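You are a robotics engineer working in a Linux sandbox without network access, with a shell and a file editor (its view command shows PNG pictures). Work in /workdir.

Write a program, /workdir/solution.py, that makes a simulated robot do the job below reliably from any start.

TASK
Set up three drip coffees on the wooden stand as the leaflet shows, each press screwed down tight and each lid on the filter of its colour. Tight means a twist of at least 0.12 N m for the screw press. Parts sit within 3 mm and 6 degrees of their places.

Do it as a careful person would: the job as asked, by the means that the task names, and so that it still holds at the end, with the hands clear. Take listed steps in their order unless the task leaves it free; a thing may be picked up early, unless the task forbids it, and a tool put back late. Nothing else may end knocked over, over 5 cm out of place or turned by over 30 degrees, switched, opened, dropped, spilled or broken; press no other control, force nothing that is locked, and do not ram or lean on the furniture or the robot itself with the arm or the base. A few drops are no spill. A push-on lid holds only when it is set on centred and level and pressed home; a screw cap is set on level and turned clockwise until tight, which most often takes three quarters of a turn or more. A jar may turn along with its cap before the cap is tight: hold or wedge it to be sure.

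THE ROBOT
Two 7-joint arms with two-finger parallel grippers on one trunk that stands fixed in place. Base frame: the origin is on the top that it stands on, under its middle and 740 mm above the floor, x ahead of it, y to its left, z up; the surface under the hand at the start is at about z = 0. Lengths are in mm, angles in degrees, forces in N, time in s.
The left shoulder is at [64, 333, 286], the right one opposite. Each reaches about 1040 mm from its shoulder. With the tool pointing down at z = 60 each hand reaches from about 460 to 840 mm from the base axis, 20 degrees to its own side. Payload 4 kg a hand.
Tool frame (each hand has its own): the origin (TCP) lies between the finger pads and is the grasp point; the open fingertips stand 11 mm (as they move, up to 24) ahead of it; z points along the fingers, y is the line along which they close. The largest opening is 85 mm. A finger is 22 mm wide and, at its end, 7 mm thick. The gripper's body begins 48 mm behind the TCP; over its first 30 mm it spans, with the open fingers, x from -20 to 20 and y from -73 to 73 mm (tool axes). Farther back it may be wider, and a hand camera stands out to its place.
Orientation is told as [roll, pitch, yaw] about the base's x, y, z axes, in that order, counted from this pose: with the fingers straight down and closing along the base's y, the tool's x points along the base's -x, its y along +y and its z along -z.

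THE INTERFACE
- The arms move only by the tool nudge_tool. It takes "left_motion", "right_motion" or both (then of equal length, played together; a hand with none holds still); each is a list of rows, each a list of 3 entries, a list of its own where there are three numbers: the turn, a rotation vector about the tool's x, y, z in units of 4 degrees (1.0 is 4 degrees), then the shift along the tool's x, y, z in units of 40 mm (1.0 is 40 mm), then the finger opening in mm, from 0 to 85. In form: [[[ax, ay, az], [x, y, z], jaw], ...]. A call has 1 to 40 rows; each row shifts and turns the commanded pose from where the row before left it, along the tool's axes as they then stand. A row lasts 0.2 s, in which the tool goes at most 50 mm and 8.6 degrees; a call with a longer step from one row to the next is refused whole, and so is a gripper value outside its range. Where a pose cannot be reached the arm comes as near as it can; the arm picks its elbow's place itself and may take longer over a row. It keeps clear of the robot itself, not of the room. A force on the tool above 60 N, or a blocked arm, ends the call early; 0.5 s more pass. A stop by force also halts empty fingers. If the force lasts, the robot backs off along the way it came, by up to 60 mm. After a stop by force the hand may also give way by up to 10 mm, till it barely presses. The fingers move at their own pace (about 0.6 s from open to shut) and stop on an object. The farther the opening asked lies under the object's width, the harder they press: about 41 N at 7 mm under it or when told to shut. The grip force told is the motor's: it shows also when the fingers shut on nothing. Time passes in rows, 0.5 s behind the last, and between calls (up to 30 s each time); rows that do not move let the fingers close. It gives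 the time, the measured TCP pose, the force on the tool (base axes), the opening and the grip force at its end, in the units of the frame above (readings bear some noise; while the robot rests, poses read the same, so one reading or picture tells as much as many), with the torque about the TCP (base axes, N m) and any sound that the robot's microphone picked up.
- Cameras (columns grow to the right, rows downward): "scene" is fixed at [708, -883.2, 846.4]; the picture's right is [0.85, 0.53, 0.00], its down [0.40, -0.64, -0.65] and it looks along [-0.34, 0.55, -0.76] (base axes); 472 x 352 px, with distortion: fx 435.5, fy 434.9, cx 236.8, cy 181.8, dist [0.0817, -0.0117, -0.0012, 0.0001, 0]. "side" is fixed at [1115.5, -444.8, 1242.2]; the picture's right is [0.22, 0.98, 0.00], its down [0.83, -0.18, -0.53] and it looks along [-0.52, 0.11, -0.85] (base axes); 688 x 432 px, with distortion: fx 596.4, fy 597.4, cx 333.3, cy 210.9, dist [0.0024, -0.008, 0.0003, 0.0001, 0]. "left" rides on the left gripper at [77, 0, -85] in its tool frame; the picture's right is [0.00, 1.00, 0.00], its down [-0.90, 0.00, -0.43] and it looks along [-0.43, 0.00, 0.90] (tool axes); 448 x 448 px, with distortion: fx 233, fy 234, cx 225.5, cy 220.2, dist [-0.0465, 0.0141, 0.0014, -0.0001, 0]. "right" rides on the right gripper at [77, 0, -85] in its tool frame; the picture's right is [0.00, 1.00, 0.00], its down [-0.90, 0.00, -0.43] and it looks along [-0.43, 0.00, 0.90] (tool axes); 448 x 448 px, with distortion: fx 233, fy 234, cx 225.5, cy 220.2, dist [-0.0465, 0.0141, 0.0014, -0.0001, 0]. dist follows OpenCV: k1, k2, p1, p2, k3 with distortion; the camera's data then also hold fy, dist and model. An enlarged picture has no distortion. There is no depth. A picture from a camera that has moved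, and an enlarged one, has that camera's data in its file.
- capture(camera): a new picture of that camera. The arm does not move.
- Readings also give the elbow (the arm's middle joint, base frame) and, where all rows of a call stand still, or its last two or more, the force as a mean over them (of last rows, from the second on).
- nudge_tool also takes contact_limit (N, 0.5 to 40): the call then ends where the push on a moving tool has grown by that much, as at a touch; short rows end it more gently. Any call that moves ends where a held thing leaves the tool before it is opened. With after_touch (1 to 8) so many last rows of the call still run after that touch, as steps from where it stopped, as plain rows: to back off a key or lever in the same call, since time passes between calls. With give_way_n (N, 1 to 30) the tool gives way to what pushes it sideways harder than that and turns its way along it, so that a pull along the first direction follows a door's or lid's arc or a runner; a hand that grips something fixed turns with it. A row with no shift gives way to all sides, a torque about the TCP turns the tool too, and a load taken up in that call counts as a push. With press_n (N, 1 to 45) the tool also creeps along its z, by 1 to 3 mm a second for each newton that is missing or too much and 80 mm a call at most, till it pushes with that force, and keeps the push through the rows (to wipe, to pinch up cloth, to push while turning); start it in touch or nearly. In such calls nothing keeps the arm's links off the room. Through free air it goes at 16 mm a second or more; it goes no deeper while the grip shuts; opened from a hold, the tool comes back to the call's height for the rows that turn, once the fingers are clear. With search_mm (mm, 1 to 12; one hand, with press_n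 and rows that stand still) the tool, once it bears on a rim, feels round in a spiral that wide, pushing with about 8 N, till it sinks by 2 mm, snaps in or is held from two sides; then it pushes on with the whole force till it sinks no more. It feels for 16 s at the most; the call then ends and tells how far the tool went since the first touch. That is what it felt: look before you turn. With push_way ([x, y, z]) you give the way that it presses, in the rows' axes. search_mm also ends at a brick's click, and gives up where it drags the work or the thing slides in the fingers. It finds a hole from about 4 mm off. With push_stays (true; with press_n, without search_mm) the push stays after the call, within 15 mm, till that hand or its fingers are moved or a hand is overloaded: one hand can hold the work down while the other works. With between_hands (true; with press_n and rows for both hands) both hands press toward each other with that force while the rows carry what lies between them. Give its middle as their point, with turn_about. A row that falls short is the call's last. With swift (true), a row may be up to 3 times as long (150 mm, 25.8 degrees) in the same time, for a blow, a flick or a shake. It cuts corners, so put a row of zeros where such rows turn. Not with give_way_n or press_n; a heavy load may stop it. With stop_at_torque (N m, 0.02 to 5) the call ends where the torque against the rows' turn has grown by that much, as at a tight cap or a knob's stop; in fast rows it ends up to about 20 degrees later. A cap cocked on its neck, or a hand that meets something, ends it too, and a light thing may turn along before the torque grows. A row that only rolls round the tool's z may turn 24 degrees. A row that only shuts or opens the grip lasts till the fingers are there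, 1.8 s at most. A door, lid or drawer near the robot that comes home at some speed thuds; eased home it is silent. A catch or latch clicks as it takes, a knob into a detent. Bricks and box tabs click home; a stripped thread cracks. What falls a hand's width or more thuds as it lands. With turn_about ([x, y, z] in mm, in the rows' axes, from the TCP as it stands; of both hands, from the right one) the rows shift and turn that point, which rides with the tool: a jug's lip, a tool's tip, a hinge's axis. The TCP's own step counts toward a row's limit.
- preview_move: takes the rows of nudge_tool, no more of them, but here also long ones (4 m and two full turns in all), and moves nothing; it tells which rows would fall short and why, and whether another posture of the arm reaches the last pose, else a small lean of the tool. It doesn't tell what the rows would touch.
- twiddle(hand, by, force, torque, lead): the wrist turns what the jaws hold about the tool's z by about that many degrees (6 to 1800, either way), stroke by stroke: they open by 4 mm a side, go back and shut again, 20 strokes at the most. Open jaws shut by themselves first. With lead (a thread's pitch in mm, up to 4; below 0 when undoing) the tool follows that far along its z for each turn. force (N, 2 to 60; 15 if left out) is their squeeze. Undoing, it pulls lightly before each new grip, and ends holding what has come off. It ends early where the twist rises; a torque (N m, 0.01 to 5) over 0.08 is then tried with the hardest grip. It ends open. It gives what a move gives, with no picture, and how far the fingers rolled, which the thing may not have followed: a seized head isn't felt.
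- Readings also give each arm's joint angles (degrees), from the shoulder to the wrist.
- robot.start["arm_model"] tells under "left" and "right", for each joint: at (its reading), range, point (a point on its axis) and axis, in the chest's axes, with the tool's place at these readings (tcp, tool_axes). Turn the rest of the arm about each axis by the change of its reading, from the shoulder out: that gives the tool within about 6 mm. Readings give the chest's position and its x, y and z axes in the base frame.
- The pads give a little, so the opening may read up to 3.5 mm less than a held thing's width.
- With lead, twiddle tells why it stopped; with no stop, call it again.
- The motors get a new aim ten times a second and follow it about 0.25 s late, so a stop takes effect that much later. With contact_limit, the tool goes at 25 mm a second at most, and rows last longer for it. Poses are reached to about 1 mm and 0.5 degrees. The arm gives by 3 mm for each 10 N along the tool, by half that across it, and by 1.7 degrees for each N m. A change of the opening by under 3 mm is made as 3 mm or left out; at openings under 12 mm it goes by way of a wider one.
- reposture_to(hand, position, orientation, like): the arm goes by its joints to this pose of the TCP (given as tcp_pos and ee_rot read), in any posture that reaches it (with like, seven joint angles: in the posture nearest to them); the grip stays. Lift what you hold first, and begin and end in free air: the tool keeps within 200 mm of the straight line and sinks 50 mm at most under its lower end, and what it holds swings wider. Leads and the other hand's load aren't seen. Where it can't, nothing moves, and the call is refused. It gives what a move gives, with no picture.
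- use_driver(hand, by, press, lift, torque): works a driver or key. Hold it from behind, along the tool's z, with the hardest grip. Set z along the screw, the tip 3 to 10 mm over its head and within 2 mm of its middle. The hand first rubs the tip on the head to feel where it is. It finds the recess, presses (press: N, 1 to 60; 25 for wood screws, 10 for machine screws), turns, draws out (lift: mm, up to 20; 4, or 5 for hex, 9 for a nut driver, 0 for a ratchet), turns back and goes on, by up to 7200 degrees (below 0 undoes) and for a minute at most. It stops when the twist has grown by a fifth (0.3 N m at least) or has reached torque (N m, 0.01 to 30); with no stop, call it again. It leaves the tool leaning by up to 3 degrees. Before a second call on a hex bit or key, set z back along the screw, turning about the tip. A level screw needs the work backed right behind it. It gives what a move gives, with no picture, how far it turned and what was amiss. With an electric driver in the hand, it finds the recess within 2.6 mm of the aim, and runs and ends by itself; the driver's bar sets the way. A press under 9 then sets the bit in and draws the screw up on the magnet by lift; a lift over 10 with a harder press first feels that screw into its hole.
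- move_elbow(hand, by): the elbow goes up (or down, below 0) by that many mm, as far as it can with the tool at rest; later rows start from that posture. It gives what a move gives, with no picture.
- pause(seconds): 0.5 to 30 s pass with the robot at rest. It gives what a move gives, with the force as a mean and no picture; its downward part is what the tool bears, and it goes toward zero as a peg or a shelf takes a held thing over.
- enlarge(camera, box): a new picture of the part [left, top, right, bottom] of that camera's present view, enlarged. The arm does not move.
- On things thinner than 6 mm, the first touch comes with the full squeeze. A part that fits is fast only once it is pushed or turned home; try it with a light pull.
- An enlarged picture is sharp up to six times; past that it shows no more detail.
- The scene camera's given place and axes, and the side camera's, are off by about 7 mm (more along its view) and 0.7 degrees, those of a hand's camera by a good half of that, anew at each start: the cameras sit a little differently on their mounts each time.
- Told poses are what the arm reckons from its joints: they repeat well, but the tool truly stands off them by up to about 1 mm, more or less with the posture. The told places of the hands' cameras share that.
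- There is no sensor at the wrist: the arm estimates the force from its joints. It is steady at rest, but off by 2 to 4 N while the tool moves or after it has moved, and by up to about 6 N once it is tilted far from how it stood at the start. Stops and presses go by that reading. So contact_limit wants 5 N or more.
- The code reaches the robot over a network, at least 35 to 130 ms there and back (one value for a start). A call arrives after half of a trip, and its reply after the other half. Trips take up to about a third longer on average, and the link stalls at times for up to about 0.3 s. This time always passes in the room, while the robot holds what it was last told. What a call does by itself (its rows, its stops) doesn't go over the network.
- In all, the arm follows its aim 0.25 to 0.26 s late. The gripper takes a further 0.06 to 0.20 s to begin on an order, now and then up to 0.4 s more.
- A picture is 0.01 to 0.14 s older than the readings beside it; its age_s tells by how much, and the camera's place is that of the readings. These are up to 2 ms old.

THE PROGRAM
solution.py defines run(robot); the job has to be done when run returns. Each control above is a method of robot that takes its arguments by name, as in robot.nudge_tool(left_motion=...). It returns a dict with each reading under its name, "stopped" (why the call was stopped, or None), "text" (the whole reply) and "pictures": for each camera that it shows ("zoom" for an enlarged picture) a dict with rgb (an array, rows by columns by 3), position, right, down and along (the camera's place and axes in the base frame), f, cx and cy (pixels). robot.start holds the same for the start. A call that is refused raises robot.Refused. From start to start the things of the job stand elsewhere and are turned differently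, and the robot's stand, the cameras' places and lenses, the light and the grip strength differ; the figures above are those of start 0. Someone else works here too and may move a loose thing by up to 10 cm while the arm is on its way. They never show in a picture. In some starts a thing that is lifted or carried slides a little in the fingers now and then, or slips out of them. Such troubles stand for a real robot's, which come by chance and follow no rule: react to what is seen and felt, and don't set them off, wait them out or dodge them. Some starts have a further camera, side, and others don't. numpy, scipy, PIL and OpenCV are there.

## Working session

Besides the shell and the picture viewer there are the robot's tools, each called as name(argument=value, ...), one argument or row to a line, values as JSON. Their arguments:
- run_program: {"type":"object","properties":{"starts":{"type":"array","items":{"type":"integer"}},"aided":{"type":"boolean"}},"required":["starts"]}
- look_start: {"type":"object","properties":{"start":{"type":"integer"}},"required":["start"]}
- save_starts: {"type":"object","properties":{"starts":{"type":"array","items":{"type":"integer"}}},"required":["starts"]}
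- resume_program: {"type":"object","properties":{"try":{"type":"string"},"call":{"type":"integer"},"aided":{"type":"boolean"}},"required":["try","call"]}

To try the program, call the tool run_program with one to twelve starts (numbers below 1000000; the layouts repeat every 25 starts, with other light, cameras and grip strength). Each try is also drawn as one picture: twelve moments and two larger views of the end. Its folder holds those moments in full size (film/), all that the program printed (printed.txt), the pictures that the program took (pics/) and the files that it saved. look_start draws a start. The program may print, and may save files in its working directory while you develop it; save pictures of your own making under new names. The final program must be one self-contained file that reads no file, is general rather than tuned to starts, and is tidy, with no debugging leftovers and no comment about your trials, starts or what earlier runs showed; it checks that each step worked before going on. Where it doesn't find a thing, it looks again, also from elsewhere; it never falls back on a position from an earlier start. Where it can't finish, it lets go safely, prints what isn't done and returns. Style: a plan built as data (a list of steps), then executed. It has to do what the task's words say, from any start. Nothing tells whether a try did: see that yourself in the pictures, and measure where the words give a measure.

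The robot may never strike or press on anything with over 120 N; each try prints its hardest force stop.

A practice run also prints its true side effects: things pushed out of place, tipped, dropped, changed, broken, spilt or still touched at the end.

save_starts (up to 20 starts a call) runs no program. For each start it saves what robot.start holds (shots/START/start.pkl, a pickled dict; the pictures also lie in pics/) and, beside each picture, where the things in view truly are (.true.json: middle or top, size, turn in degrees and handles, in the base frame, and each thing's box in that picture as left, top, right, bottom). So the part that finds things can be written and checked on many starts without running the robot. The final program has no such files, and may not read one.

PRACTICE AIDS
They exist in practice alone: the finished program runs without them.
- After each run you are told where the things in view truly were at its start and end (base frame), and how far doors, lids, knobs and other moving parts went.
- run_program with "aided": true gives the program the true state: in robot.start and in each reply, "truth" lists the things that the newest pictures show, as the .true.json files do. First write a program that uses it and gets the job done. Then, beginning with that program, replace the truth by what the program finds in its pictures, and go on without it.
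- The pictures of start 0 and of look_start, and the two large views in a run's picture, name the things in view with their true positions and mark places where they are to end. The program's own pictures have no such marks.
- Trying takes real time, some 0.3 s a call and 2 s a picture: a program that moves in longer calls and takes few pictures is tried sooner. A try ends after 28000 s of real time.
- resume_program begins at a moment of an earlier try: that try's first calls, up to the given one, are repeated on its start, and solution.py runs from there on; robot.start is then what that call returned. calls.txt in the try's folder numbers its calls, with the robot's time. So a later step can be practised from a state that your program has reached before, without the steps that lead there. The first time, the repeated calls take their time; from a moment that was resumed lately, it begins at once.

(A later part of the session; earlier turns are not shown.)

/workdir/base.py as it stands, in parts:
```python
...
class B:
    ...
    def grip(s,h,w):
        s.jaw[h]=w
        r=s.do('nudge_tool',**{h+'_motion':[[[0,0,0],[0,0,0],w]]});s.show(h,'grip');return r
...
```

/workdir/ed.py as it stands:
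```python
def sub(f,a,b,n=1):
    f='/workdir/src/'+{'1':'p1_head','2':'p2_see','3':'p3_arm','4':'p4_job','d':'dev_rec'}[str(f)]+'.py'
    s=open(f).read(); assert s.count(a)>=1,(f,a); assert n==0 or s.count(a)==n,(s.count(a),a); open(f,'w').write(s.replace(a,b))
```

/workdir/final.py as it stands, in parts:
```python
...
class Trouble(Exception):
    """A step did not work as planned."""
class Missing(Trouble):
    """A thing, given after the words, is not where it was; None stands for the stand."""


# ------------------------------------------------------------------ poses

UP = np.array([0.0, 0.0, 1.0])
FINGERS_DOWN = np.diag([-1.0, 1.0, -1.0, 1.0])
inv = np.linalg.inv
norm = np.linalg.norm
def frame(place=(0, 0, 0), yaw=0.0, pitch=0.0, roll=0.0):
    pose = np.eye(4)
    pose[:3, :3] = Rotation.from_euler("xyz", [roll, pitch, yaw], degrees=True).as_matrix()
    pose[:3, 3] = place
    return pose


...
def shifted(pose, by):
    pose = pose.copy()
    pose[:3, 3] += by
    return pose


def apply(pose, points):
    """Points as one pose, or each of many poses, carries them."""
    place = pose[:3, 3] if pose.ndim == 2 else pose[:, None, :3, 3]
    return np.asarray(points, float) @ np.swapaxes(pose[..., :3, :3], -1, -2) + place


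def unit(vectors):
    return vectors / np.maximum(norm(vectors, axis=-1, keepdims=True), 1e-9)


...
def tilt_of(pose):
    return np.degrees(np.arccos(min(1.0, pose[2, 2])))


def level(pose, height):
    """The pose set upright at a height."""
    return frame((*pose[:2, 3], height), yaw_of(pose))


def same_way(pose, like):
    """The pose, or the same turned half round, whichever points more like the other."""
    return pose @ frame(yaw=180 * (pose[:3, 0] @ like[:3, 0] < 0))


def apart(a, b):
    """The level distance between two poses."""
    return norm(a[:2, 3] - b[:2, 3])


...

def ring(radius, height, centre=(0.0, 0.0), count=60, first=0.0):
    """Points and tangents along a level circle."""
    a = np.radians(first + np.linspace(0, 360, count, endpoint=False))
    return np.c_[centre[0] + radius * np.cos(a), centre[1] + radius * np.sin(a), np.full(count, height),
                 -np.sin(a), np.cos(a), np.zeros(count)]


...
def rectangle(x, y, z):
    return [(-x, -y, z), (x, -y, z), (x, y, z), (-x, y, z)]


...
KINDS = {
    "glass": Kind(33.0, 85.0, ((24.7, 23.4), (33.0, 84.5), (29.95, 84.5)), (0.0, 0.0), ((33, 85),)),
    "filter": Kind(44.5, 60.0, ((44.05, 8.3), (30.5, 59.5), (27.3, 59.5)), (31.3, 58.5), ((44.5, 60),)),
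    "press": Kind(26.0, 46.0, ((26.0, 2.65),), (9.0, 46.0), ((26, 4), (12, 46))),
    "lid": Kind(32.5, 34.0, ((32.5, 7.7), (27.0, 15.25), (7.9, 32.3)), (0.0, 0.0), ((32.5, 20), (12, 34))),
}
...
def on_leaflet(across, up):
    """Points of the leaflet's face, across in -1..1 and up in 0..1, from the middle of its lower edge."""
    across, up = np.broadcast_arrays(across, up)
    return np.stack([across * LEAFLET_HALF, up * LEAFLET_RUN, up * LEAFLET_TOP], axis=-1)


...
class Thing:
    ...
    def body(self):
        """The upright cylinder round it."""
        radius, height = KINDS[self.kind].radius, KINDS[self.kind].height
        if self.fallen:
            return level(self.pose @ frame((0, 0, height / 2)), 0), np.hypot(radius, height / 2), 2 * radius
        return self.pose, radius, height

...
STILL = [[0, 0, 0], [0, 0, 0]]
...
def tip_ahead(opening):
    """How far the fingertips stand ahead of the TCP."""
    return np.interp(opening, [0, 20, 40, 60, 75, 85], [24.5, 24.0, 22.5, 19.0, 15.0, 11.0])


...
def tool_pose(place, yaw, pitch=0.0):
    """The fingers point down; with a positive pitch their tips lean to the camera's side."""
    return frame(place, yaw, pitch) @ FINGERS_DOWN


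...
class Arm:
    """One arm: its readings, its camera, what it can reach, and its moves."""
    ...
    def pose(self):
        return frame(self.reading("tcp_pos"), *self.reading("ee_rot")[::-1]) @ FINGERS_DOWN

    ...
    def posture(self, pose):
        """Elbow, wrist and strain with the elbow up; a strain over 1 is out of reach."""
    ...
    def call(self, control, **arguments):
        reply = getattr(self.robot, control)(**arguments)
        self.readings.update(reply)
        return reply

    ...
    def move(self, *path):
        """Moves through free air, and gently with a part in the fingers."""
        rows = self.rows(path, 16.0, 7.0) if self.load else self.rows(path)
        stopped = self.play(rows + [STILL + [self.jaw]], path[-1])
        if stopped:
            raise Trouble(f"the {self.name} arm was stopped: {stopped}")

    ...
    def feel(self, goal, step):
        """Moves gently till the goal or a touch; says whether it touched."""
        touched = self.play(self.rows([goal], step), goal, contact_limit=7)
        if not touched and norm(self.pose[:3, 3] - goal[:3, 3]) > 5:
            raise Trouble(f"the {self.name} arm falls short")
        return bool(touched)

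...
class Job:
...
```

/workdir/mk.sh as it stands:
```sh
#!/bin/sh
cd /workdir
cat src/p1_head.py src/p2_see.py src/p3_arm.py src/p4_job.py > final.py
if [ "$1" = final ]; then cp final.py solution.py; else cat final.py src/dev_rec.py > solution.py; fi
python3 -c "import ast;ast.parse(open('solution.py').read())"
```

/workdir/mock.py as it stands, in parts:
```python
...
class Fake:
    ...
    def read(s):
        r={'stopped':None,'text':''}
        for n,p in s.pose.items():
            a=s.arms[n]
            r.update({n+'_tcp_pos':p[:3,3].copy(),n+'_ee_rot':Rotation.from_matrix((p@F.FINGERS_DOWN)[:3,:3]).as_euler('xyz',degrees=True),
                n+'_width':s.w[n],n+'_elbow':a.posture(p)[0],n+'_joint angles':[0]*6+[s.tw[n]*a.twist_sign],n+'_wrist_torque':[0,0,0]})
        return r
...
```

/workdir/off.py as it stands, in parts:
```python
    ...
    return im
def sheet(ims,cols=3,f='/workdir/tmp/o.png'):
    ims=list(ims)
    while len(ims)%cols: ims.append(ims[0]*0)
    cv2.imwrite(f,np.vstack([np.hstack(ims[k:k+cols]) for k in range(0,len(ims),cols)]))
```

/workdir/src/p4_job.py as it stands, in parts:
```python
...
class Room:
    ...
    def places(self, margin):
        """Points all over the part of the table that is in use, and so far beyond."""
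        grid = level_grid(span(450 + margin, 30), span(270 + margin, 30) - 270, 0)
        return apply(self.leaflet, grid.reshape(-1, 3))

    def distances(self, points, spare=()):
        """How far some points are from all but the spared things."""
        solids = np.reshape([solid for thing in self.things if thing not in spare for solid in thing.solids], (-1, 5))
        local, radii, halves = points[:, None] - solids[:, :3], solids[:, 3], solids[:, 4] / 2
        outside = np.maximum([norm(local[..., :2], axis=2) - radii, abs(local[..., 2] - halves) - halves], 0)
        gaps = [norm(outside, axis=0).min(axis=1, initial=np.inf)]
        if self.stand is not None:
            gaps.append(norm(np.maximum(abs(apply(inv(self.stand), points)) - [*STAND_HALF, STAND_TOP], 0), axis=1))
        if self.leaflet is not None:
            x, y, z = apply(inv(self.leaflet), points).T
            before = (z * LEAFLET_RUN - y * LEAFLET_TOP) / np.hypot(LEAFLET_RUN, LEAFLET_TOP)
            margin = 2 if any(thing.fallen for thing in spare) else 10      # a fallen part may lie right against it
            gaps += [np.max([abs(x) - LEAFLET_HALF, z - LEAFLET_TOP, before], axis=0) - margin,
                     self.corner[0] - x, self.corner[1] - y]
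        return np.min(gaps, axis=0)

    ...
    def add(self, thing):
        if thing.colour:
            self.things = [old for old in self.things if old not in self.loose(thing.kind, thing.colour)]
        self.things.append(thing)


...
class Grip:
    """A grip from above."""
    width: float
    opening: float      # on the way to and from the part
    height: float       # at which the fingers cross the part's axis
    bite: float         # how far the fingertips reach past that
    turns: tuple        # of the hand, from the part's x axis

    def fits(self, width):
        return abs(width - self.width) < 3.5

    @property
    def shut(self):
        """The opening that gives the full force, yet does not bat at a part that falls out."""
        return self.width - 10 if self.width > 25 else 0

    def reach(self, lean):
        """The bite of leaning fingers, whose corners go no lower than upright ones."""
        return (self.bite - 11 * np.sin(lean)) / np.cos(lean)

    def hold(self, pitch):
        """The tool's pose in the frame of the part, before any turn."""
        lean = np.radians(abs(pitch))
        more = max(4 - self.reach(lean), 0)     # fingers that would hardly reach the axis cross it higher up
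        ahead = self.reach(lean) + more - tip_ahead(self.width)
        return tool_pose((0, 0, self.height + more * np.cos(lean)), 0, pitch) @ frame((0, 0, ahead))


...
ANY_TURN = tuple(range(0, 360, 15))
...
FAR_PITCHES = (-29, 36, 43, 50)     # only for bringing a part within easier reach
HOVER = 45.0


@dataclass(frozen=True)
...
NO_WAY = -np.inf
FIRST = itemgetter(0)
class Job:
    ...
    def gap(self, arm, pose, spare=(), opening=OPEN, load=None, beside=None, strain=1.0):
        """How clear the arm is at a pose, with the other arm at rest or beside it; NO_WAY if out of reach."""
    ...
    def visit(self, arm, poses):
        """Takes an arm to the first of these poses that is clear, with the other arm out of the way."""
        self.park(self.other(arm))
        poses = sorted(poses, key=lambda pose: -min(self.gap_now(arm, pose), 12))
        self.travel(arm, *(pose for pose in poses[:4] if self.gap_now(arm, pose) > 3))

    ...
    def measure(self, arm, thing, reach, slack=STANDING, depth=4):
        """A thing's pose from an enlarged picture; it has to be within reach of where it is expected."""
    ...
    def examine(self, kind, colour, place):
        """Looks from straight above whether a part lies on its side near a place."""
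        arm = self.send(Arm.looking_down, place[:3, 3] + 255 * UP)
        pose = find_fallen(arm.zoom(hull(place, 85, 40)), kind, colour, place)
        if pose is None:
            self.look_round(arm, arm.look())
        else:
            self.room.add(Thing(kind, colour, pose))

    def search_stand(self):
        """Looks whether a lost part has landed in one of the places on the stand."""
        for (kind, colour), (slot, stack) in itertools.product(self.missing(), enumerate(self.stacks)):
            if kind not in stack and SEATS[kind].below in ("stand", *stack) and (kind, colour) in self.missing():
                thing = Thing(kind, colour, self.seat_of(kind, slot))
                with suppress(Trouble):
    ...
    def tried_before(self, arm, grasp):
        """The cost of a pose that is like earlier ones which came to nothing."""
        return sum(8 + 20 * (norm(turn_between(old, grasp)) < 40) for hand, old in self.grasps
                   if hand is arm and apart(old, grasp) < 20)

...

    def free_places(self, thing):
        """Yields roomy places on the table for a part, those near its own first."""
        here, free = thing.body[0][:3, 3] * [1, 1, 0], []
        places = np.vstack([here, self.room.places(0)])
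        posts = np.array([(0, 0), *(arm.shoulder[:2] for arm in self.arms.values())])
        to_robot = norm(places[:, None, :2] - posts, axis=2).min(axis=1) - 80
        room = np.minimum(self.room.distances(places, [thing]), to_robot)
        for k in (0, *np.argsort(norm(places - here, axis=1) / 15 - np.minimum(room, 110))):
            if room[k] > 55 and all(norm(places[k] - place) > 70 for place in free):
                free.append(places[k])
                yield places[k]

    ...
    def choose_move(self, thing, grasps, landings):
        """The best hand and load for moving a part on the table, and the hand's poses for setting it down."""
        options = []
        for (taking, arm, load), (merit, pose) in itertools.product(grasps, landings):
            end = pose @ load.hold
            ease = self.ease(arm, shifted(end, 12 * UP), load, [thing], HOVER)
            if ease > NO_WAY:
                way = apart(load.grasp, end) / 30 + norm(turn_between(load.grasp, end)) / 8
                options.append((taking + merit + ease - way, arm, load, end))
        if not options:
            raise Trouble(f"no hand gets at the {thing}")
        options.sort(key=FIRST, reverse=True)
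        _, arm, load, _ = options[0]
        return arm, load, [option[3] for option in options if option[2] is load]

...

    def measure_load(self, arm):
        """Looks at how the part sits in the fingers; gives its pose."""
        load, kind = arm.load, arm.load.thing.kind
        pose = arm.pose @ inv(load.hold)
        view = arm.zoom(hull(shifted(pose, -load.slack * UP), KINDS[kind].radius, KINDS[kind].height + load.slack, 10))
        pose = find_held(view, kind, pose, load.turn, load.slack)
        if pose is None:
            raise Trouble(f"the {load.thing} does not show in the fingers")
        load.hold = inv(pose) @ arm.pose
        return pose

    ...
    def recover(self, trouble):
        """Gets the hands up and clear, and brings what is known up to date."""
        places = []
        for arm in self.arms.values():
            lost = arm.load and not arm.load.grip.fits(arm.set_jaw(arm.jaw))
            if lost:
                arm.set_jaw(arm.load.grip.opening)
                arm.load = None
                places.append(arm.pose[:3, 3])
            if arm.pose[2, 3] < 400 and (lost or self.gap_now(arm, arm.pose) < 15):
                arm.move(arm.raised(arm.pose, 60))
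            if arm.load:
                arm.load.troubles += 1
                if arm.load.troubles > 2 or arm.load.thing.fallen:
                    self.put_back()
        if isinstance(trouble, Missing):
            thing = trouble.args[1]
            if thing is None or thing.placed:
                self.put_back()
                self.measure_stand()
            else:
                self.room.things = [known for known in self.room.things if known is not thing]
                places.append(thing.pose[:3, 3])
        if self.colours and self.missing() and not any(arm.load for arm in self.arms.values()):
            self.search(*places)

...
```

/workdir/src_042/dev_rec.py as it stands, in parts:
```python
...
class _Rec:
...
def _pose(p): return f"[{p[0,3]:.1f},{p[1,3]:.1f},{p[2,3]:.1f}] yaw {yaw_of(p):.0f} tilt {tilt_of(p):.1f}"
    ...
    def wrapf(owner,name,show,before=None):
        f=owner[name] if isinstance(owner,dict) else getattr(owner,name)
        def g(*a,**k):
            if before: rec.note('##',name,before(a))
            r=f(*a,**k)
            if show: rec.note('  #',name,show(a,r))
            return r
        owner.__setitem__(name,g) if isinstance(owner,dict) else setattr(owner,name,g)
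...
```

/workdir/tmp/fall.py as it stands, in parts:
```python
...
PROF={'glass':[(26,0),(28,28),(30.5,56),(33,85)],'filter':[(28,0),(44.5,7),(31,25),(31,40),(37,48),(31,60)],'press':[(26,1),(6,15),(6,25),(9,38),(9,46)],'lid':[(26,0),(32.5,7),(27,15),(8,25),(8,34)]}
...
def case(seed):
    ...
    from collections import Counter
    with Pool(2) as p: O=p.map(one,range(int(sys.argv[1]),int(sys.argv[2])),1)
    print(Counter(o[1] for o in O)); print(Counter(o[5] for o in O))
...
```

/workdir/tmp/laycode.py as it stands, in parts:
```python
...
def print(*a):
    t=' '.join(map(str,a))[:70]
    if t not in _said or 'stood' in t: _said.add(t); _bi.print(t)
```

```bash
cd /workdir && rm -rf src_043 && cp -r src src_043 && python3 - <<'E'
from ed import sub
sub(1,'np.arccos(min(1.0, pose[2, 2]))','np.arccos(np.clip(pose[2, 2], -1, 1))')
sub(1,'''None stands for the stand."""
''','''None stands for the stand."""


class Hemmed(Missing):
    """No hand gets at a part, so that it has to be pushed along and then found anew."""
''')
sub(2,'''
    @property
    def solids(self):
        """Upright cylinders (x, y, z, radius, height) that together hold it."""
        pose, *whole = self.body
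        return [(*pose[:3, 3], *size) for size in ([whole] if self.fallen else KINDS[self.kind].solids)]
''','')
sub(2,'''(0.0, 0.0), ((33, 85),)),''','''(0.0, 0.0),
                  ((30, 42), (33, 85))),''') if 0 else None
sub(4,'''        solids = np.reshape([solid for thing in self.things if thing not in spare for solid in thing.solids], (-1, 5))
        local, radii, halves = points[:, None] - solids[:, :3], solids[:, 3], solids[:, 4] / 2
        outside = np.maximum([norm(local[..., :2], axis=2) - radii, abs(local[..., 2] - halves) - halves], 0)
        gaps = [norm(outside, axis=0).min(axis=1, initial=np.inf)]
''','''        solids = [(thing, size) for thing in self.things if thing not in spare for size in KINDS[thing.kind].solids]
        x, y, z = apply(inv(np.reshape([thing.pose for thing, _ in solids], (-1, 4, 4))), points).T
        radii, halves = np.reshape([(radius, height / 2) for _, (radius, height) in solids], (-1, 2)).T
        outside = np.maximum([np.hypot(x, y) - radii, abs(z - halves) - halves], 0)
        gaps = [norm(outside, axis=0).min(axis=1, initial=np.inf)]
''')
sub(4,'''        else:
            self.room.add(Thing(kind, colour, pose))
''','''            return
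        self.room.add(Thing(kind, colour, pose))
        for near in self.room.things:       # it may have knocked against these
            if not (near.placed or near.fallen or near.astray_on_stand) and apart(near.pose, place) < 130:
                with suppress(Trouble):
                    near.pose = level(same_way(self.measure(arm, near, 20)[1], near.pose), 0)
''')
sub(4,'''    def free_places(self, thing):
''','''    def room_for(self, thing, places):
        """How far places on the table are from the robot and from all else but a part."""
        posts = np.array([(0, 0), *(arm.shoulder[:2] for arm in self.arms.values())])
        to_robot = norm(places[:, None, :2] - posts, axis=2).min(axis=1) - 80
        return np.minimum(self.room.distances(places, [thing]), to_robot)

    def free_places(self, thing):
''')
sub(4,'''        posts = np.array([(0, 0), *(arm.shoulder[:2] for arm in self.arms.values())])
        to_robot = norm(places[:, None, :2] - posts, axis=2).min(axis=1) - 80
        room = np.minimum(self.room.distances(places, [thing]), to_robot)
''','''        room = self.room_for(thing, places)
''')
sub(4,'''            raise Trouble(f"no hand gets at the {thing}")
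''','''            raise Hemmed(f"no hand gets at the {thing}", thing)
''')
sub(4,'''    def measure_load(self, arm):
''','''    def shoves(self, thing):
        """Yields the merits, the hands and both ends of the pushes that take a part into the open."""
        middle = apply(thing.pose, (0, 0, KINDS[thing.kind].solids[0][1] / 2)) * [1, 1, 0]
        for yaw in ANY_TURN:
            way = apply(frame(yaw=yaw), (1, 0, 0))
            room = self.room_for(thing, middle + np.outer(np.linspace(0, SHOVE, 7), way))
            outside = norm(self.room.places(0) - middle - SHOVE * way, axis=1).min()
            if room.min() < min(room[0] - 3, 50):
                continue
            for arm, turn, pitch, height in itertools.product(self.hands, (0, 180), (0, 20, -20, 40), (12, 30)):
                tips = tool_pose(middle + height * UP, yaw + turn, pitch) @ frame((0, 0, -tip_ahead(SHOVING)))
                starts = (shifted(tips, -back * way) for back in range(20, 81, 6))
                start = next((pose for pose in starts if self.gap(arm, pose, (), SHOVING) > 3), None)
                if start is not None:
                    end = shifted(start, (SHOVE + 8) * way)
                    if min(self.gap(arm, end, [thing], SHOVING), self.gap(arm, shifted(start, 90 * UP), (), SHOVING),
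                           self.gap(arm, shifted(start, HOVER * UP), (), SHOVING)) > 3:
                        cost = (outside + abs(pitch) + height) / 2 + self.tried_before(arm, start)
                        yield min(room[-1], 90) - cost, arm, start, end

    def shove(self, thing):
        """Slides a part along the table with the fingertips."""
        merit, arm, start, end = max(self.shoves(thing), key=FIRST, default=(NO_WAY, None, None, None))
        if merit == NO_WAY:
            raise Trouble(f"there is no room to push the {thing}")
        self.grasps.append((arm, start))
        arm.jaw = SHOVING
        self.visit(arm, [shifted(start, 90 * UP)])
        if not arm.feel(start, 5):
            arm.feel(end, 3)
        clear = shifted(arm.aim, 10 * unit(start[:3, 3] - end[:3, 3]) * (apart(arm.aim, start) > 10))
        arm.move(clear, shifted(clear, 90 * UP))

    def measure_load(self, arm):
''')
sub(4,'''HOVER = 45.0
''','''HOVER = 45.0
SHOVE, SHOVING = 60.0, 16.0         # how far a part is pushed, and with what opening
''')
sub(4,'''        if isinstance(trouble, Missing):
            thing = trouble.args[1]
''','''        if isinstance(trouble, Hemmed):
            with suppress(Trouble):
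                self.shove(trouble.args[1])
        if isinstance(trouble, Missing):
            thing = trouble.args[1]
''')
sub(4,"places.append(thing.pose[:3, 3])","places.append(thing.body[0][:3, 3])")
E
./mk.sh; python3 - <<'E'
import pickle
O=pickle.load(open('/workdir/tmp/fall.pkl','rb')); print([o[0] for o in O if o[1]!='ok'])
open('/workdir/tmp/hard.txt','w').write(','.join(str(o[0]) for o in O if o[1]!='ok'))
E
sed -i 's/O=p.map(one,range(int(sys.argv\[1\]),int(sys.argv\[2\])),1)/O=p.map(one,range(int(sys.argv[1]),int(sys.argv[2])) if len(sys.argv)>2 else [int(x) for x in sys.argv[1].split(",")],1)/' tmp/fall.py; time python3 tmp/fall.py $(cat tmp/hard.txt)
```

```text
[3, 5, 9, 11, 33, 40, 53, 56, 57, 67, 83, 106, 120, 154, 163, 164, 167, 171, 172, 195, 205, 221, 237, 243, 253, 254, 262, 268, 286]
Counter({'nograsp-stuck': 17, 'nograsp-shove': 10, 'nomove-stuck': 1, 'nomove-shove': 1})
Counter({'-': 14, 'stand': 8, 'robot': 3, 'leaflet': 2, 'glass': 1, 'filter': 1})
[(('nograsp-shove', 'filter', 92.0, 'leaflet'), 1), (('nograsp-shove', 'filter', 180.0, '-'), 3), (('nograsp-shove', 'glass', 86.0, '-'), 2), (('nograsp-shove', 'glass', 86.0, 'stand'), 2), (('nograsp-shove', 'lid', 136.0, '-'), 1), (('nograsp-shove', 'lid', 136.0, 'leaflet'), 1), (('nograsp-stuck', 'filter', 105.0, '-'), 1), (('nograsp-stuck', 'filter', 105.0, 'robot'), 1), (('nograsp-stuck', 'filter', 180.0, 'robot'), 2), (('nograsp-stuck', 'glass', 86.0, '-'), 2), (('nograsp-stuck', 'glass', 86.0, 'filter'), 1), (('nograsp-stuck', 'glass', 86.0, 'glass'), 1), (('nograsp-stuck', 'lid', 136.0, '-'), 1), (('nograsp-stuck', 'lid', 136.0, 'stand'), 4), (('nograsp-stuck', 'press', 109.0, '-'), 1), (('nograsp-stuck', 'press', 116.0, '-'), 1), (('nograsp-stuck', 'press', 116.0, 'stand'), 2), (('nomove-shove',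 'filter', 180.0, '-'), 1), (('nomove-stuck', 'lid', 136.0, '-'), 1)]
real	0m47.071s
user	1m29.650s
sys	0m0.208s
```

```bash
cd /workdir && cat > tmp/fallplot.py <<'E'
import sys; sys.path.insert(0,'/workdir/tmp')
from fall import *
import pickle,cv2
O=[o for o in pickle.load(open('/workdir/tmp/fall.pkl','rb')) if 'stuck' in o[1]]
tiles=[]
for o in O[:18]:
    job,t,s,lie,touch=case(o[0]); c=t.body[0][:3,3]; im=np.full((220,220,3),255,np.uint8)
    px=lambda P:np.int32(np.c_[110-(P[:,1]-c[1])*0.55,110-(P[:,0]-c[0])*0.55])
    def poly(P,col): cv2.polylines(im,[px(np.array(P))],True,col,1)
    poly(apply(job.room.stand,F.rectangle(175,53,0)),(0,80,160)); poly(apply(job.room.leaflet,F.on_leaflet([-1,1,1,-1],[0,0,1,1])),(0,160,0))
    for p in [(0,0)]+[a.shoulder[:2] for a in job.arms.values()]: poly(F.ring(48,0,p)[:,:3],(0,0,0))
    for u in job.room.things:
        for r,z in PROF[u.kind]: poly(apply(u.pose,F.ring(r,z)[:,:3]),(0,0,255) if u is t else (200,100,0))
    cv2.putText(im,f'{o[0]} {o[3]} {o[4]:.0f} {c[:2].round().astype(int)}',(2,12),0,0.4,(0,0,0)); cv2.rectangle(im,(0,0),(219,219),(150,150,150))
    tiles.append(im)
while len(tiles)%6: tiles.append(np.zeros_like(tiles[0]))
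cv2.imwrite('/workdir/tmp/o.png',np.vstack([np.hstack(tiles[i:i+6]) for i in range(0,len(tiles),6)]))
E
python3 tmp/fallplot.py
```

```text
(no output)
```

View /workdir/tmp/o.png

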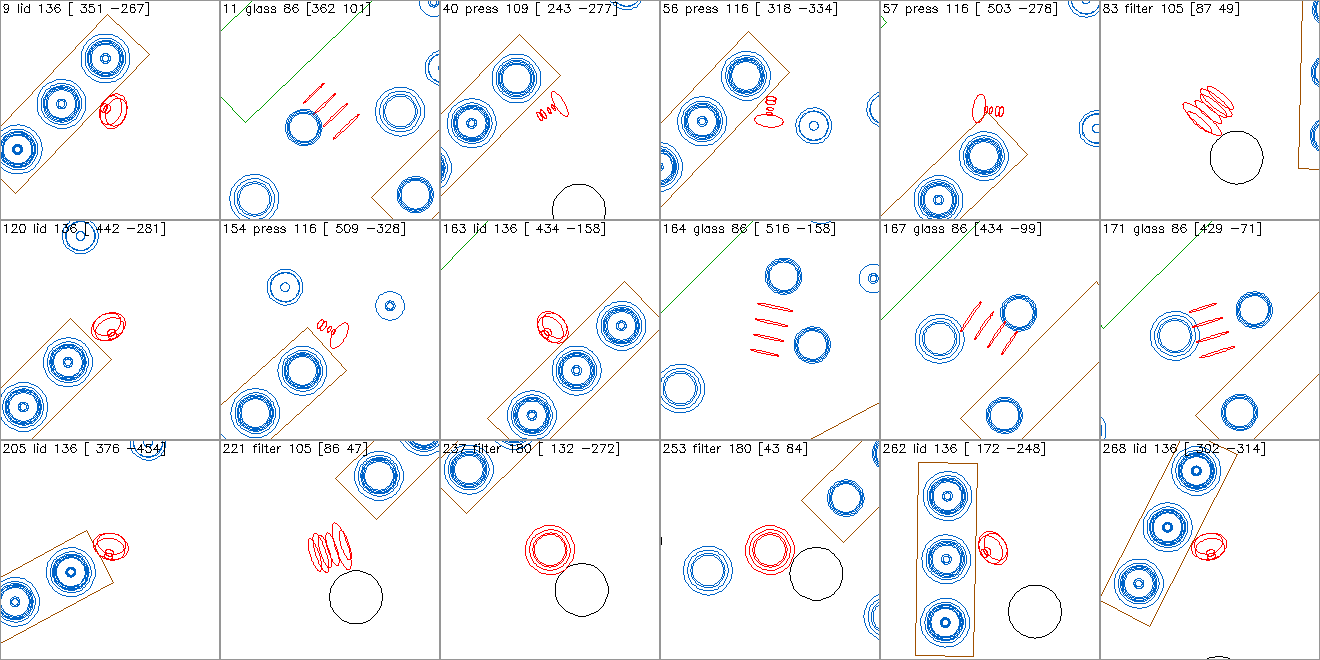

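```bash
cd /workdir && python3 - <<'E'
import re
s=open('src/p4_job.py').read()
a=s.index('    def shoves(self, thing):'); b=s.index('    def shove(self, thing):')
s=s[:a]+'''    def shoves(self, thing):
        """Yields the merits, the hands and both ends of the pushes that take a part into the open."""
        shape = KINDS[thing.kind]
        middle = apply(thing.pose, (0, 0, shape.solids[0][1] / 2)) * [1, 1, 0]
        for way in ring(1, 0, count=24)[:, :3]:
            room = self.room_for(thing, middle + np.outer(np.linspace(0, SHOVE, 7), way))
            outside = norm(self.room.places(0) - middle - SHOVE * way, axis=1).min()
            if room.min() < min(room[0] - 3, shape.radius + 3):
                continue
            for arm, yaw, pitch, height in itertools.product(self.hands, ANY_TURN[::2], (0, 25, -25, 45), (14, 30)):
                tips = tool_pose(middle + height * UP, yaw, pitch) @ frame((0, 0, -tip_ahead(SHOVING)))
                starts = (shifted(tips, -(shape.radius + back) * way) for back in (10, 22, 34, 46))
                start = next((pose for pose in starts if self.gap(arm, pose, (), SHOVING) > 3), None)
                if start is None:
                    continue
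                end = shifted(start, (SHOVE + 8) * way)
                ways_in = [self.gap(arm, shifted(start, rise * UP), (), SHOVING) for rise in (30, 60, 90)]
                if min(*ways_in, self.gap(arm, end, [thing], SHOVING)) > 3:
                    cost = (outside + abs(pitch) + height + apart(start, tips)) / 2 + 30 * arm.posture(start)[2] ** 3
                    yield min(room[-1], 90) - cost - self.tried_before(arm, start), arm, start, end

'''+s[b:]
open('src/p4_job.py','w').write(s)
E
./mk.sh; time python3 tmp/fall.py $(cat tmp/hard.txt) | tail -1 | tr -d "()'" | sed 's/nograsp-shove[^n]*[0-9], [0-9]//g' | cut -c1-900; python3 -c "
import pickle;print([(o[0],o[1]) for o in pickle.load(open('tmp/fall.pkl','rb')) if 'stuck' in o[1]])"
```

```text
[nograsp-shove, filter, 92.0, leaflet, 1, nograsp-shove, filter, 105.0, -, 1, nograsp-shove, filter, 105.0, robot, 1, nograsp-shove, filter, 180.0, -, 3, nograsp-shove, filter, 180.0, robot, 2, nograsp-shove, glass, 86.0, -, 4, nograsp-shove, glass, 86.0, filter, 1, nograsp-shove, glass, 86.0, glass, 1, nograsp-shove, glass, 86.0, stand, 2, nograsp-shove, lid, 136.0, -, 2, nograsp-shove, lid, 136.0, leaflet, 1, nograsp-shove, lid, 136.0, stand, 4, nograsp-shove, press, 109.0, -, 1, nograsp-shove, press, 116.0, -, 1, nograsp-shove, press, 116.0, stand, 1, nograsp-stuck, press, 116.0, stand, 1, nomove-shove, filter, 180.0, -, 1, nomove-stuck, lid, 136.0, -, 1]
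[(56, 'nograsp-stuck'), (262, 'nomove-stuck')]
real	1m59.919s
user	3m48.580s
sys	0m0.176s
```

```bash
cd /workdir && cat > tmp/dropcode.py <<'E'


# ---- EXPERIMENT: drops each part once somewhere on its way
import random as _rnd, builtins as _bi2, zlib as _zl
_D = dict(left=None, seen=set(), n=0, rng=None, rec=None)
_play, _take = Arm.play, Job.take
def _take2(job, arm, load):
    if _D['rng'] is None: _D['rng'] = _rnd.Random(_zl.crc32(arm.lens['rgb'].tobytes()))
    key = (load.thing.kind, sum(len(s) for s in job.stacks))
    _D['left'] = None
    _take(job, arm, load)
    if key not in _D['seen']:
        _D['seen'].add(key); _D['left'] = _D['rng'].randint(1, 36)
def _play2(arm, rows, goal, **o):
    if arm.load and _D['left'] is not None and not o:
        if _D['left'] < len(rows):
            rows = rows[:_D['left']][:39]; _D['left'] = None; _D['n'] += 1
            arm.call('nudge_tool', **{f'{arm.name}_motion': rows})
            arm.call('nudge_tool', **{f'{arm.name}_motion': [STILL + [min(85., arm.load.grip.width + 22)]]})
            arm.aim = arm.pose
            return f'DROP {arm.load.thing} at {(arm.pose @ inv(arm.load.hold))[:3, 3].round()}'
        _D['left'] -= len(rows)
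    return _play(arm, rows, goal, **o)
Arm.play, Job.take = _play2, _take2
def print(t):
    if t.startswith(('All', 'Not')): _bi2.print(_D['n'], 'drops;', t[:90])
E
python3 - <<'E'
from ed import sub
sub('d',"    wrapf(Job,'stand_up'","    wrapf(Job,'shove',lambda a,r:'done',lambda a:f\"{a[1]} {_pose(a[1].pose)}\")\n    wrapf(Job,'stand_up'")
E
./mk.sh; cat final.py tmp/dropcode.py src/dev_rec.py > solution.py; python3 -c "import ast;ast.parse(open('solution.py').read())"; sed -n 1,12p src/dev_rec.py | cut -c1-160
```

```text
# ---- dev recorder
import pickle as _pk, builtins as _bi, time as _tm
class _Rec:
    def __init__(s,robot):
        s._r=robot;s.start=robot.start;s.Refused=robot.Refused;s.log=[('start',{},robot.start)];s.f=open('lines.txt','w');s.n=0;s.truth=None
    def note(s,*a): _bi.print(*a,file=s.f,flush=True)
    def __getattr__(s,name):
        def f(**kw):
            r=getattr(s._r,name)(**kw);s.n+=1
            s.log.append((name,kw,{k:v for k,v in r.items() if k!='truth' or name in('capture','enlarge')}))
```

run_program(
  starts=[251,252,253,254,255,256,257,258],
  aided=true,
)

```text
start 251: the simulator could not run this start; take another

start 252: the program ran to its end; ended at 2001 s after 1232 calls; force stops 0; side effects: none; picture: runs/044_start252/film.png
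truly, at the start (base frame, mm): coffee stand middle [360.0, -206.0, 11.0], turned -45.0 degrees; milk glass middle [439.0, -130.0, 43.0], turned -134.0 degrees; red drip filter middle [150.0, 98.0, 30.0], turned 29.0 degrees; red filter lid middle [800.0, -186.0, 17.0], turned 61.0 degrees; milk glass middle [483.0, -29.0, 43.0], turned 123.0 degrees; gold drip filter middle [359.0, 56.0, 30.0], turned -19.0 degrees; gold filter lid middle [578.0, -478.0, 17.0], turned -93.0 degrees; milk glass middle [300.0, -389.0, 43.0], turned -118.0 degrees; teal drip filter middle [151.0, -203.0, 30.0], turned 128.0 degrees; teal filter lid middle [552.0, -350.0, 17.0], turned 128.0 degrees; screw press middle [409.0, -414.0, 23.0], turned 31.0 degrees; screw press middle [647.0, -305.0, 23.0], turned -13.0 degrees; screw press middle [742.0, -426.0, 23.0], turned 116.0 degrees; leaflet middle [615.0, 86.0, 133.0], turned -45.0 degrees
truly, at the end (base frame, mm): coffee stand middle [362.0, -204.0, 11.0], turned -45.0 degrees; milk glass middle [442.0, -286.0, 53.0], turned -159.0 degrees; red drip filter middle [281.0, -121.0, 119.0], turned -46.0 degrees; red filter lid middle [281.0, -120.0, 160.0], turned 146.0 degrees; milk glass middle [281.0, -122.0, 53.0], turned 107.0 degrees; gold drip filter middle [362.0, -204.0, 119.0], turned -45.0 degrees; gold filter lid middle [362.0, -204.0, 160.0], turned -42.0 degrees; milk glass middle [362.0, -203.0, 53.0], turned -47.0 degrees; teal drip filter middle [442.0, -286.0, 119.0], turned -45.0 degrees; teal filter lid middle [443.0, -286.0, 160.0], turned -121.0 degrees; screw press middle [362.0, -204.0, 133.0], turned 15.0 degrees; screw press middle [281.0, -121.0, 133.0], turned -63.0 degrees; screw press middle [442.0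, -286.0, 133.0], turned -136.0 degrees
11 drops; All three coffees are set up.

start 253: the program ran to its end; ended at 3644 s after 9657 calls; force stops 0; side effects: drip cup1 was dropped, not set down; drip glass3 was dropped, not set down; drip cup3 was dropped, not set down; picture: runs/044_start253/film.png
truly, at the start (base frame, mm): coffee stand middle [289.0, -135.0, 11.0], turned -45.0 degrees; milk glass middle [424.0, 82.0, 43.0], turned 44.0 degrees; red drip filter middle [113.0, 47.0, 30.0], turned -34.0 degrees; red filter lid middle [640.0, -192.0, 17.0], turned -139.0 degrees; milk glass middle [330.0, 149.0, 43.0], turned -146.0 degrees; gold drip filter middle [200.0, 239.0, 30.0], turned -64.0 degrees; gold filter lid middle [438.0, -104.0, 17.0], turned -40.0 degrees; milk glass middle [515.0, -12.0, 43.0], turned 59.0 degrees; teal drip filter middle [359.0, -26.0, 30.0], turned -138.0 degrees; teal filter lid middle [220.0, -274.0, 17.0], turned -124.0 degrees; screw press middle [453.0, -466.0, 23.0], turned 81.0 degrees; screw press middle [449.0, -324.0, 23.0], turned 75.0 degrees; screw press middle [558.0, -87.0, 23.0], turned -41.0 degrees; leaflet middle [555.0, 172.0, 133.0], turned -46.0 degrees
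truly, at the end (base frame, mm): coffee stand middle [290.0, -134.0, 11.0], turned -45.0 degrees; milk glass middle [210.0, -52.0, 53.0], turned 21.0 degrees; red drip filter middle [210.0, -52.0, 119.0], turned 134.0 degrees; red filter lid middle [209.0, -51.0, 160.0], turned -2.0 degrees; milk glass middle [290.0, -133.0, 53.0], turned 151.0 degrees; gold drip filter middle [289.0, -133.0, 119.0], turned -43.0 degrees; gold filter lid middle [289.0, -133.0, 160.0], turned 152.0 degrees; milk glass middle [371.0, -215.0, 53.0], turned -139.0 degrees; teal drip filter middle [372.0, -215.0, 119.0], turned 133.0 degrees; teal filter lid middle [372.0, -215.0, 160.0], turned 152.0 degrees; screw press middle [372.0, -215.0, 133.0], turned 58.0 degrees; screw press middle [289.0, -133.0, 133.0], turned 32.0 degrees; screw press middle [210.0, -52.0, 133.0], turned 149.0 degrees
12 drops; All three coffees are set up.

start 254: the program ran to its end; ended at 7478 s after 4391 calls; force stops 0; side effects: drip cup1 was dropped, not set down; drip cup3 was dropped, not set down; drip glass2 was dropped, not set down; picture: runs/044_start254/film.png
truly, at the start (base frame, mm): coffee stand middle [289.0, -206.0, 11.0], turned -45.0 degrees; milk glass middle [45.0, -159.0, 43.0], turned 86.0 degrees; red drip filter middle [126.0, -5.0, 30.0], turned 46.0 degrees; red filter lid middle [593.0, -199.0, 17.0], turned -91.0 degrees; milk glass middle [494.0, -342.0, 43.0], turned -12.0 degrees; gold drip filter middle [395.0, -80.0, 30.0], turned -66.0 degrees; gold filter lid middle [491.0, -481.0, 17.0], turned -126.0 degrees; milk glass middle [243.0, -347.0, 43.0], turned 41.0 degrees; teal drip filter middle [300.0, 93.0, 30.0], turned -61.0 degrees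; teal filter lid middle [562.0, -406.0, 17.0], turned -45.0 degrees; screw press middle [468.0, -621.0, 23.0], turned -127.0 degrees; screw press middle [290.0, -461.0, 23.0], turned -50.0 degrees; screw press middle [669.0, -421.0, 23.0], turned 171.0 degrees; leaflet middle [636.0, 0.0, 133.0], turned -45.0 degrees
truly, at the end (base frame, mm): coffee stand middle [291.0, -205.0, 11.0], turned -45.0 degrees; milk glass middle [211.0, -123.0, 53.0], turned -153.0 degrees; red drip filter middle [153.0, -189.0, 39.0], turned 60.0 degrees; red filter lid middle [593.0, -199.0, 17.0], turned -91.0 degrees; milk glass middle [373.0, -286.0, 53.0], turned -7.0 degrees; gold drip filter middle [291.0, -205.0, 119.0], turned -45.0 degrees; gold filter lid middle [292.0, -204.0, 160.0], turned -116.0 degrees; milk glass middle [291.0, -204.0, 53.0], turned 5.0 degrees; teal drip filter middle [373.0, -286.0, 119.0], turned 135.0 degrees; teal filter lid middle [320.0, -333.0, 29.0], turned -58.0 degrees; screw press middle [291.0, -205.0, 133.0], turned -164.0 degrees; screw press middle [373.0, -286.0, 133.0], turned 0.0 degrees; screw press middle [672.0, -417.0, 23.0], turned 169.0 degrees
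9 drops; Not done: set filter 1 in place; set press 1 in place; screw press 1 tight; set lid 1 in p

start 255: the simulator could not run this start; take another

start 256: the simulator could not run this start; take another

start 257: the simulator could not run this start; take another

start 258: the simulator could not run this start; take another
```

```bash
cd /workdir && ./mk.sh final && grep -c "EXPERIMENT\|_Rec" solution.py; ls -d runs/044_*; for d in runs/044_*; do echo $d $(ls $d | tr '\n' ' ') $(wc -l < $d/lines.txt 2>/dev/null); done; df -h /workdir | tail -1; free -g | head -2; du -sh runs
```

```text
0
runs/044_start251
runs/044_start252
runs/044_start253
runs/044_start254
runs/044_start255
runs/044_start256
runs/044_start257
runs/044_start258
runs/044_start251 lines.txt pics printed.txt solution.py 2296
runs/044_start252 calls.txt film film.png lines.txt log.pkl pics printed.txt solution.py 1537
runs/044_start253 calls.txt film film.png lines.txt log.pkl pics printed.txt solution.py 10007
runs/044_start254 calls.txt film film.png lines.txt log.pkl pics printed.txt solution.py 6880
runs/044_start255 lines.txt pics printed.txt solution.py 2014
runs/044_start256 lines.txt pics printed.txt solution.py 2098
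runs/044_start257 lines.txt log.pkl pics printed.txt solution.py 728
runs/044_start258 lines.txt pics printed.txt solution.py 1440
/dev/vda        252G   14G   68G  17% /
               total        used        free      shared  buff/cache   available
Mem:               3           0           3           0           0           3
12G	runs
```

```bash
cd /workdir && for s in 252 253 254; do echo "== $s"; awk '$1+0>0{n=$1+0} /### TROUBLE|## shove|## stand_up/{print n, $0}' runs/044_start$s/lines.txt | sed 's/### TROUBLE//; s/the \(left\|right\) arm was stopped://' | cut -c1-90 | awk '{k=$0; sub(/^[0-9]+ /,"",k); if(k==p){c++}else{if(c)print "   x",c+1; c=0; print} p=k} END{if(c)print "   x",c+1}'; done
```

```text
== 252
49  the red filter is not where it was
98   DROP glass at [470. -32. 129.]
146   DROP glass at [ 299. -215.   79.]
191 ## stand_up glass [272.4,-248.9,27.0] yaw -135 tilt 85.7
250   DROP red filter at [115. 143.  58.]
299   DROP gold filter at [359.  57. 105.]
351   DROP teal filter at [ 349. -215.  195.]
381  the teal filter does not show in the fingers
   x 3
445   DROP press at [ 453. -184.  185.]
651   DROP press at [ 336. -219.  174.]
672   stopped in row 5 (right hand): the held thing left the tool; the commanded pose is n
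867   DROP press at [ 702. -409.  183.]
877 ## stand_up press [612.7,-507.3,23.9] yaw 133 tilt 107.1
1100   DROP red lid at [ 695. -154.  191.]
1148   DROP gold lid at [ 548. -428.  194.]
1199   DROP teal lid at [ 516. -333.  194.]
== 253
91   DROP glass at [514. -13. 129.]
737  the right arm finds no clear way
   x 6
8533   DROP glass at [368. -90. 109.]
8596 ## stand_up glass [409.4,-100.2,27.2] yaw 15 tilt 85.7
8623   DROP glass at [ 543. -220.   92.]
8635 ## stand_up glass [517.0,-143.2,27.4] yaw 110 tilt 85.8
8635  no hand gets at the glass
8635 ## shove glass [517.0,-143.2,27.4] yaw 110 tilt 85.8
8654 ## stand_up glass [541.4,-192.8,26.0] yaw 120 tilt 85.6
8705   DROP red filter at [ 157. -136.  118.]
8760   DROP gold filter at [201. 238.  76.]
8812   DROP teal filter at [363. -70. 195.]
8860   DROP press at [546. -82. 184.]
9051   DROP press at [ 250. -267.  102.]
9231 ## stand_up press [267.5,-264.6,24.6] yaw -166 tilt 106.9
9245  the press had to be laid down elsewhere first
9264 ## stand_up press [352.1,27.8,24.3] yaw -61 tilt 106.9
9291   DROP press at [257. 324. 142.]
9492   DROP red lid at [ 639. -193.   59.]
9539   DROP gold lid at [ 333. -112.  193.]
9551 ## stand_up gold lid [462.7,-153.4,28.6] yaw -149 tilt 136.6
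9614   DROP teal lid at [ 207. -276.  100.]
== 254
89  the rows must be a list of 1 to 40 entries
114  the glass is not where it was
136   DROP glass at [ 229. -241.   82.]
188 ## stand_up glass [209.2,-276.0,27.3] yaw -117 tilt 85.7
200  the glass had to be laid down elsewhere first
216 ## stand_up glass [-29.5,-201.6,28.2] yaw 153 tilt 85.7
216  the left arm finds no clear way
216 ## stand_up glass [-29.5,-201.6,28.2] yaw 153 tilt 85.7
216  the left arm finds no clear way
216 ## stand_up glass [-29.5,-201.6,28.2] yaw 153 tilt 85.7
218  the right arm finds no clear way
218 ## stand_up glass [-29.5,-201.6,28.2] yaw 153 tilt 85.7
251   DROP glass at [ 242. -360.  127.]
268 ## stand_up glass [187.2,-404.1,28.3] yaw -148 tilt 85.6
326   DROP red filter at [ 169. -186.  155.]
486  no loose filter is to be seen
   x 9
1784   DROP teal filter at [ 348. -150.  195.]
1976   DROP press at [ 669. -420.  100.]
2312   DROP press at [ 670. -420.  184.]
2653   DROP gold lid at [ 458. -404.  194.]
2844   DROP teal lid at [ 330. -314.  195.]
3012  no loose lid is to be seen
   x 9
```

```bash
cd /workdir && for s in 251 255 256 257 258; do echo "== $s $(date -r runs/044_start$s/lines.txt +%H:%M) $(tail -c 200 runs/044_start$s/printed.txt | tr '\n' ' ')"; awk '$1+0>0{n=$1+0} /### TROUBLE|## shove/{print n, $0}' runs/044_start$s/lines.txt | sed 's/### TROUBLE//; s/the \(left\|right\) arm was stopped://' | cut -c1-70 | awk '{k=$0; sub(/^[0-9]+ /,"",k); if(k==p){c++}else{if(c)printf " x%d",c+1; c=0; printf "; %s",$0} p=k} END{if(c)printf " x%d",c+1; print ""}' | tr -s ' '; tail -1 runs/044_start$s/lines.txt | cut -c1-110; done; for s in 252 253 254; do date -r runs/044_start$s/lines.txt +%H:%M; ls -la runs/044_start$s/log.pkl | awk '{print $5/1e6" MB"}'; done; dmesg 2>/dev/null | grep -i "killed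 process\|oom" | tail -8 | cut -c1-170
```

```text
== 251 19:53 
; 82 stopped in row 4 (left hand): the held thing left the tool; the c; 108 DROP glass at [305. -43. 128.]; 157 DROP glass at [402. -97. 61.]; 457 DROP glass at [ 454. -195. 128.]; 470 no hand gets at the glass; 470 ## shove glass [538.2,-126.9,26.5] yaw 7 tilt 84.5; 555 no loose glass is to be seen; 652 DROP red filter at [176. -63. 121.]; 783 no loose filter is to be seen x6
1513 capture {'camera': 'right'} 
== 255 19:53 
; 85 DROP glass at [ 272. -305. 82.]; 145 DROP glass at [432. -93. 93.]; 171 the glass had to be laid down elsewhere first; 258 DROP glass at [ 461. -123. 71.]; 660 no loose glass is to be seen x2
1436 nudge r 18  t 2532.8 [526.5, -600.5, 862.6] [-0.2, 74.9, 150.0] F [0.9, 2.2, 5.1] Tz -0.46 w 85.2 0.1 q [
== 256 19:53 
; 88 DROP glass at [481. -18. 94.]; 165 DROP glass at [ 365. -209. 128.]; 575 no loose glass is to be seen x2
1263 capture {'camera': 'right'} 
== 257 22:07 2 drops; Not done: set glass 2 in place; set glass 3 in place; set filter 1 in place; set filter 2  
; 85 DROP glass at [236. -30. 94.]; 163 DROP glass at [ 295. -174. 168.]; 406 the right arm finds no clear way x30
### TROUBLE the right arm finds no clear way
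== 258 20:31 
; 113 DROP glass at [304. -34. 83.]; 265 no loose glass is to be seen x3
  # identify spot press [-64.63890053 -81.52061629] -> None
19:04
65.9691 MB
20:56
100.562 MB
21:28
512.357 MB
```

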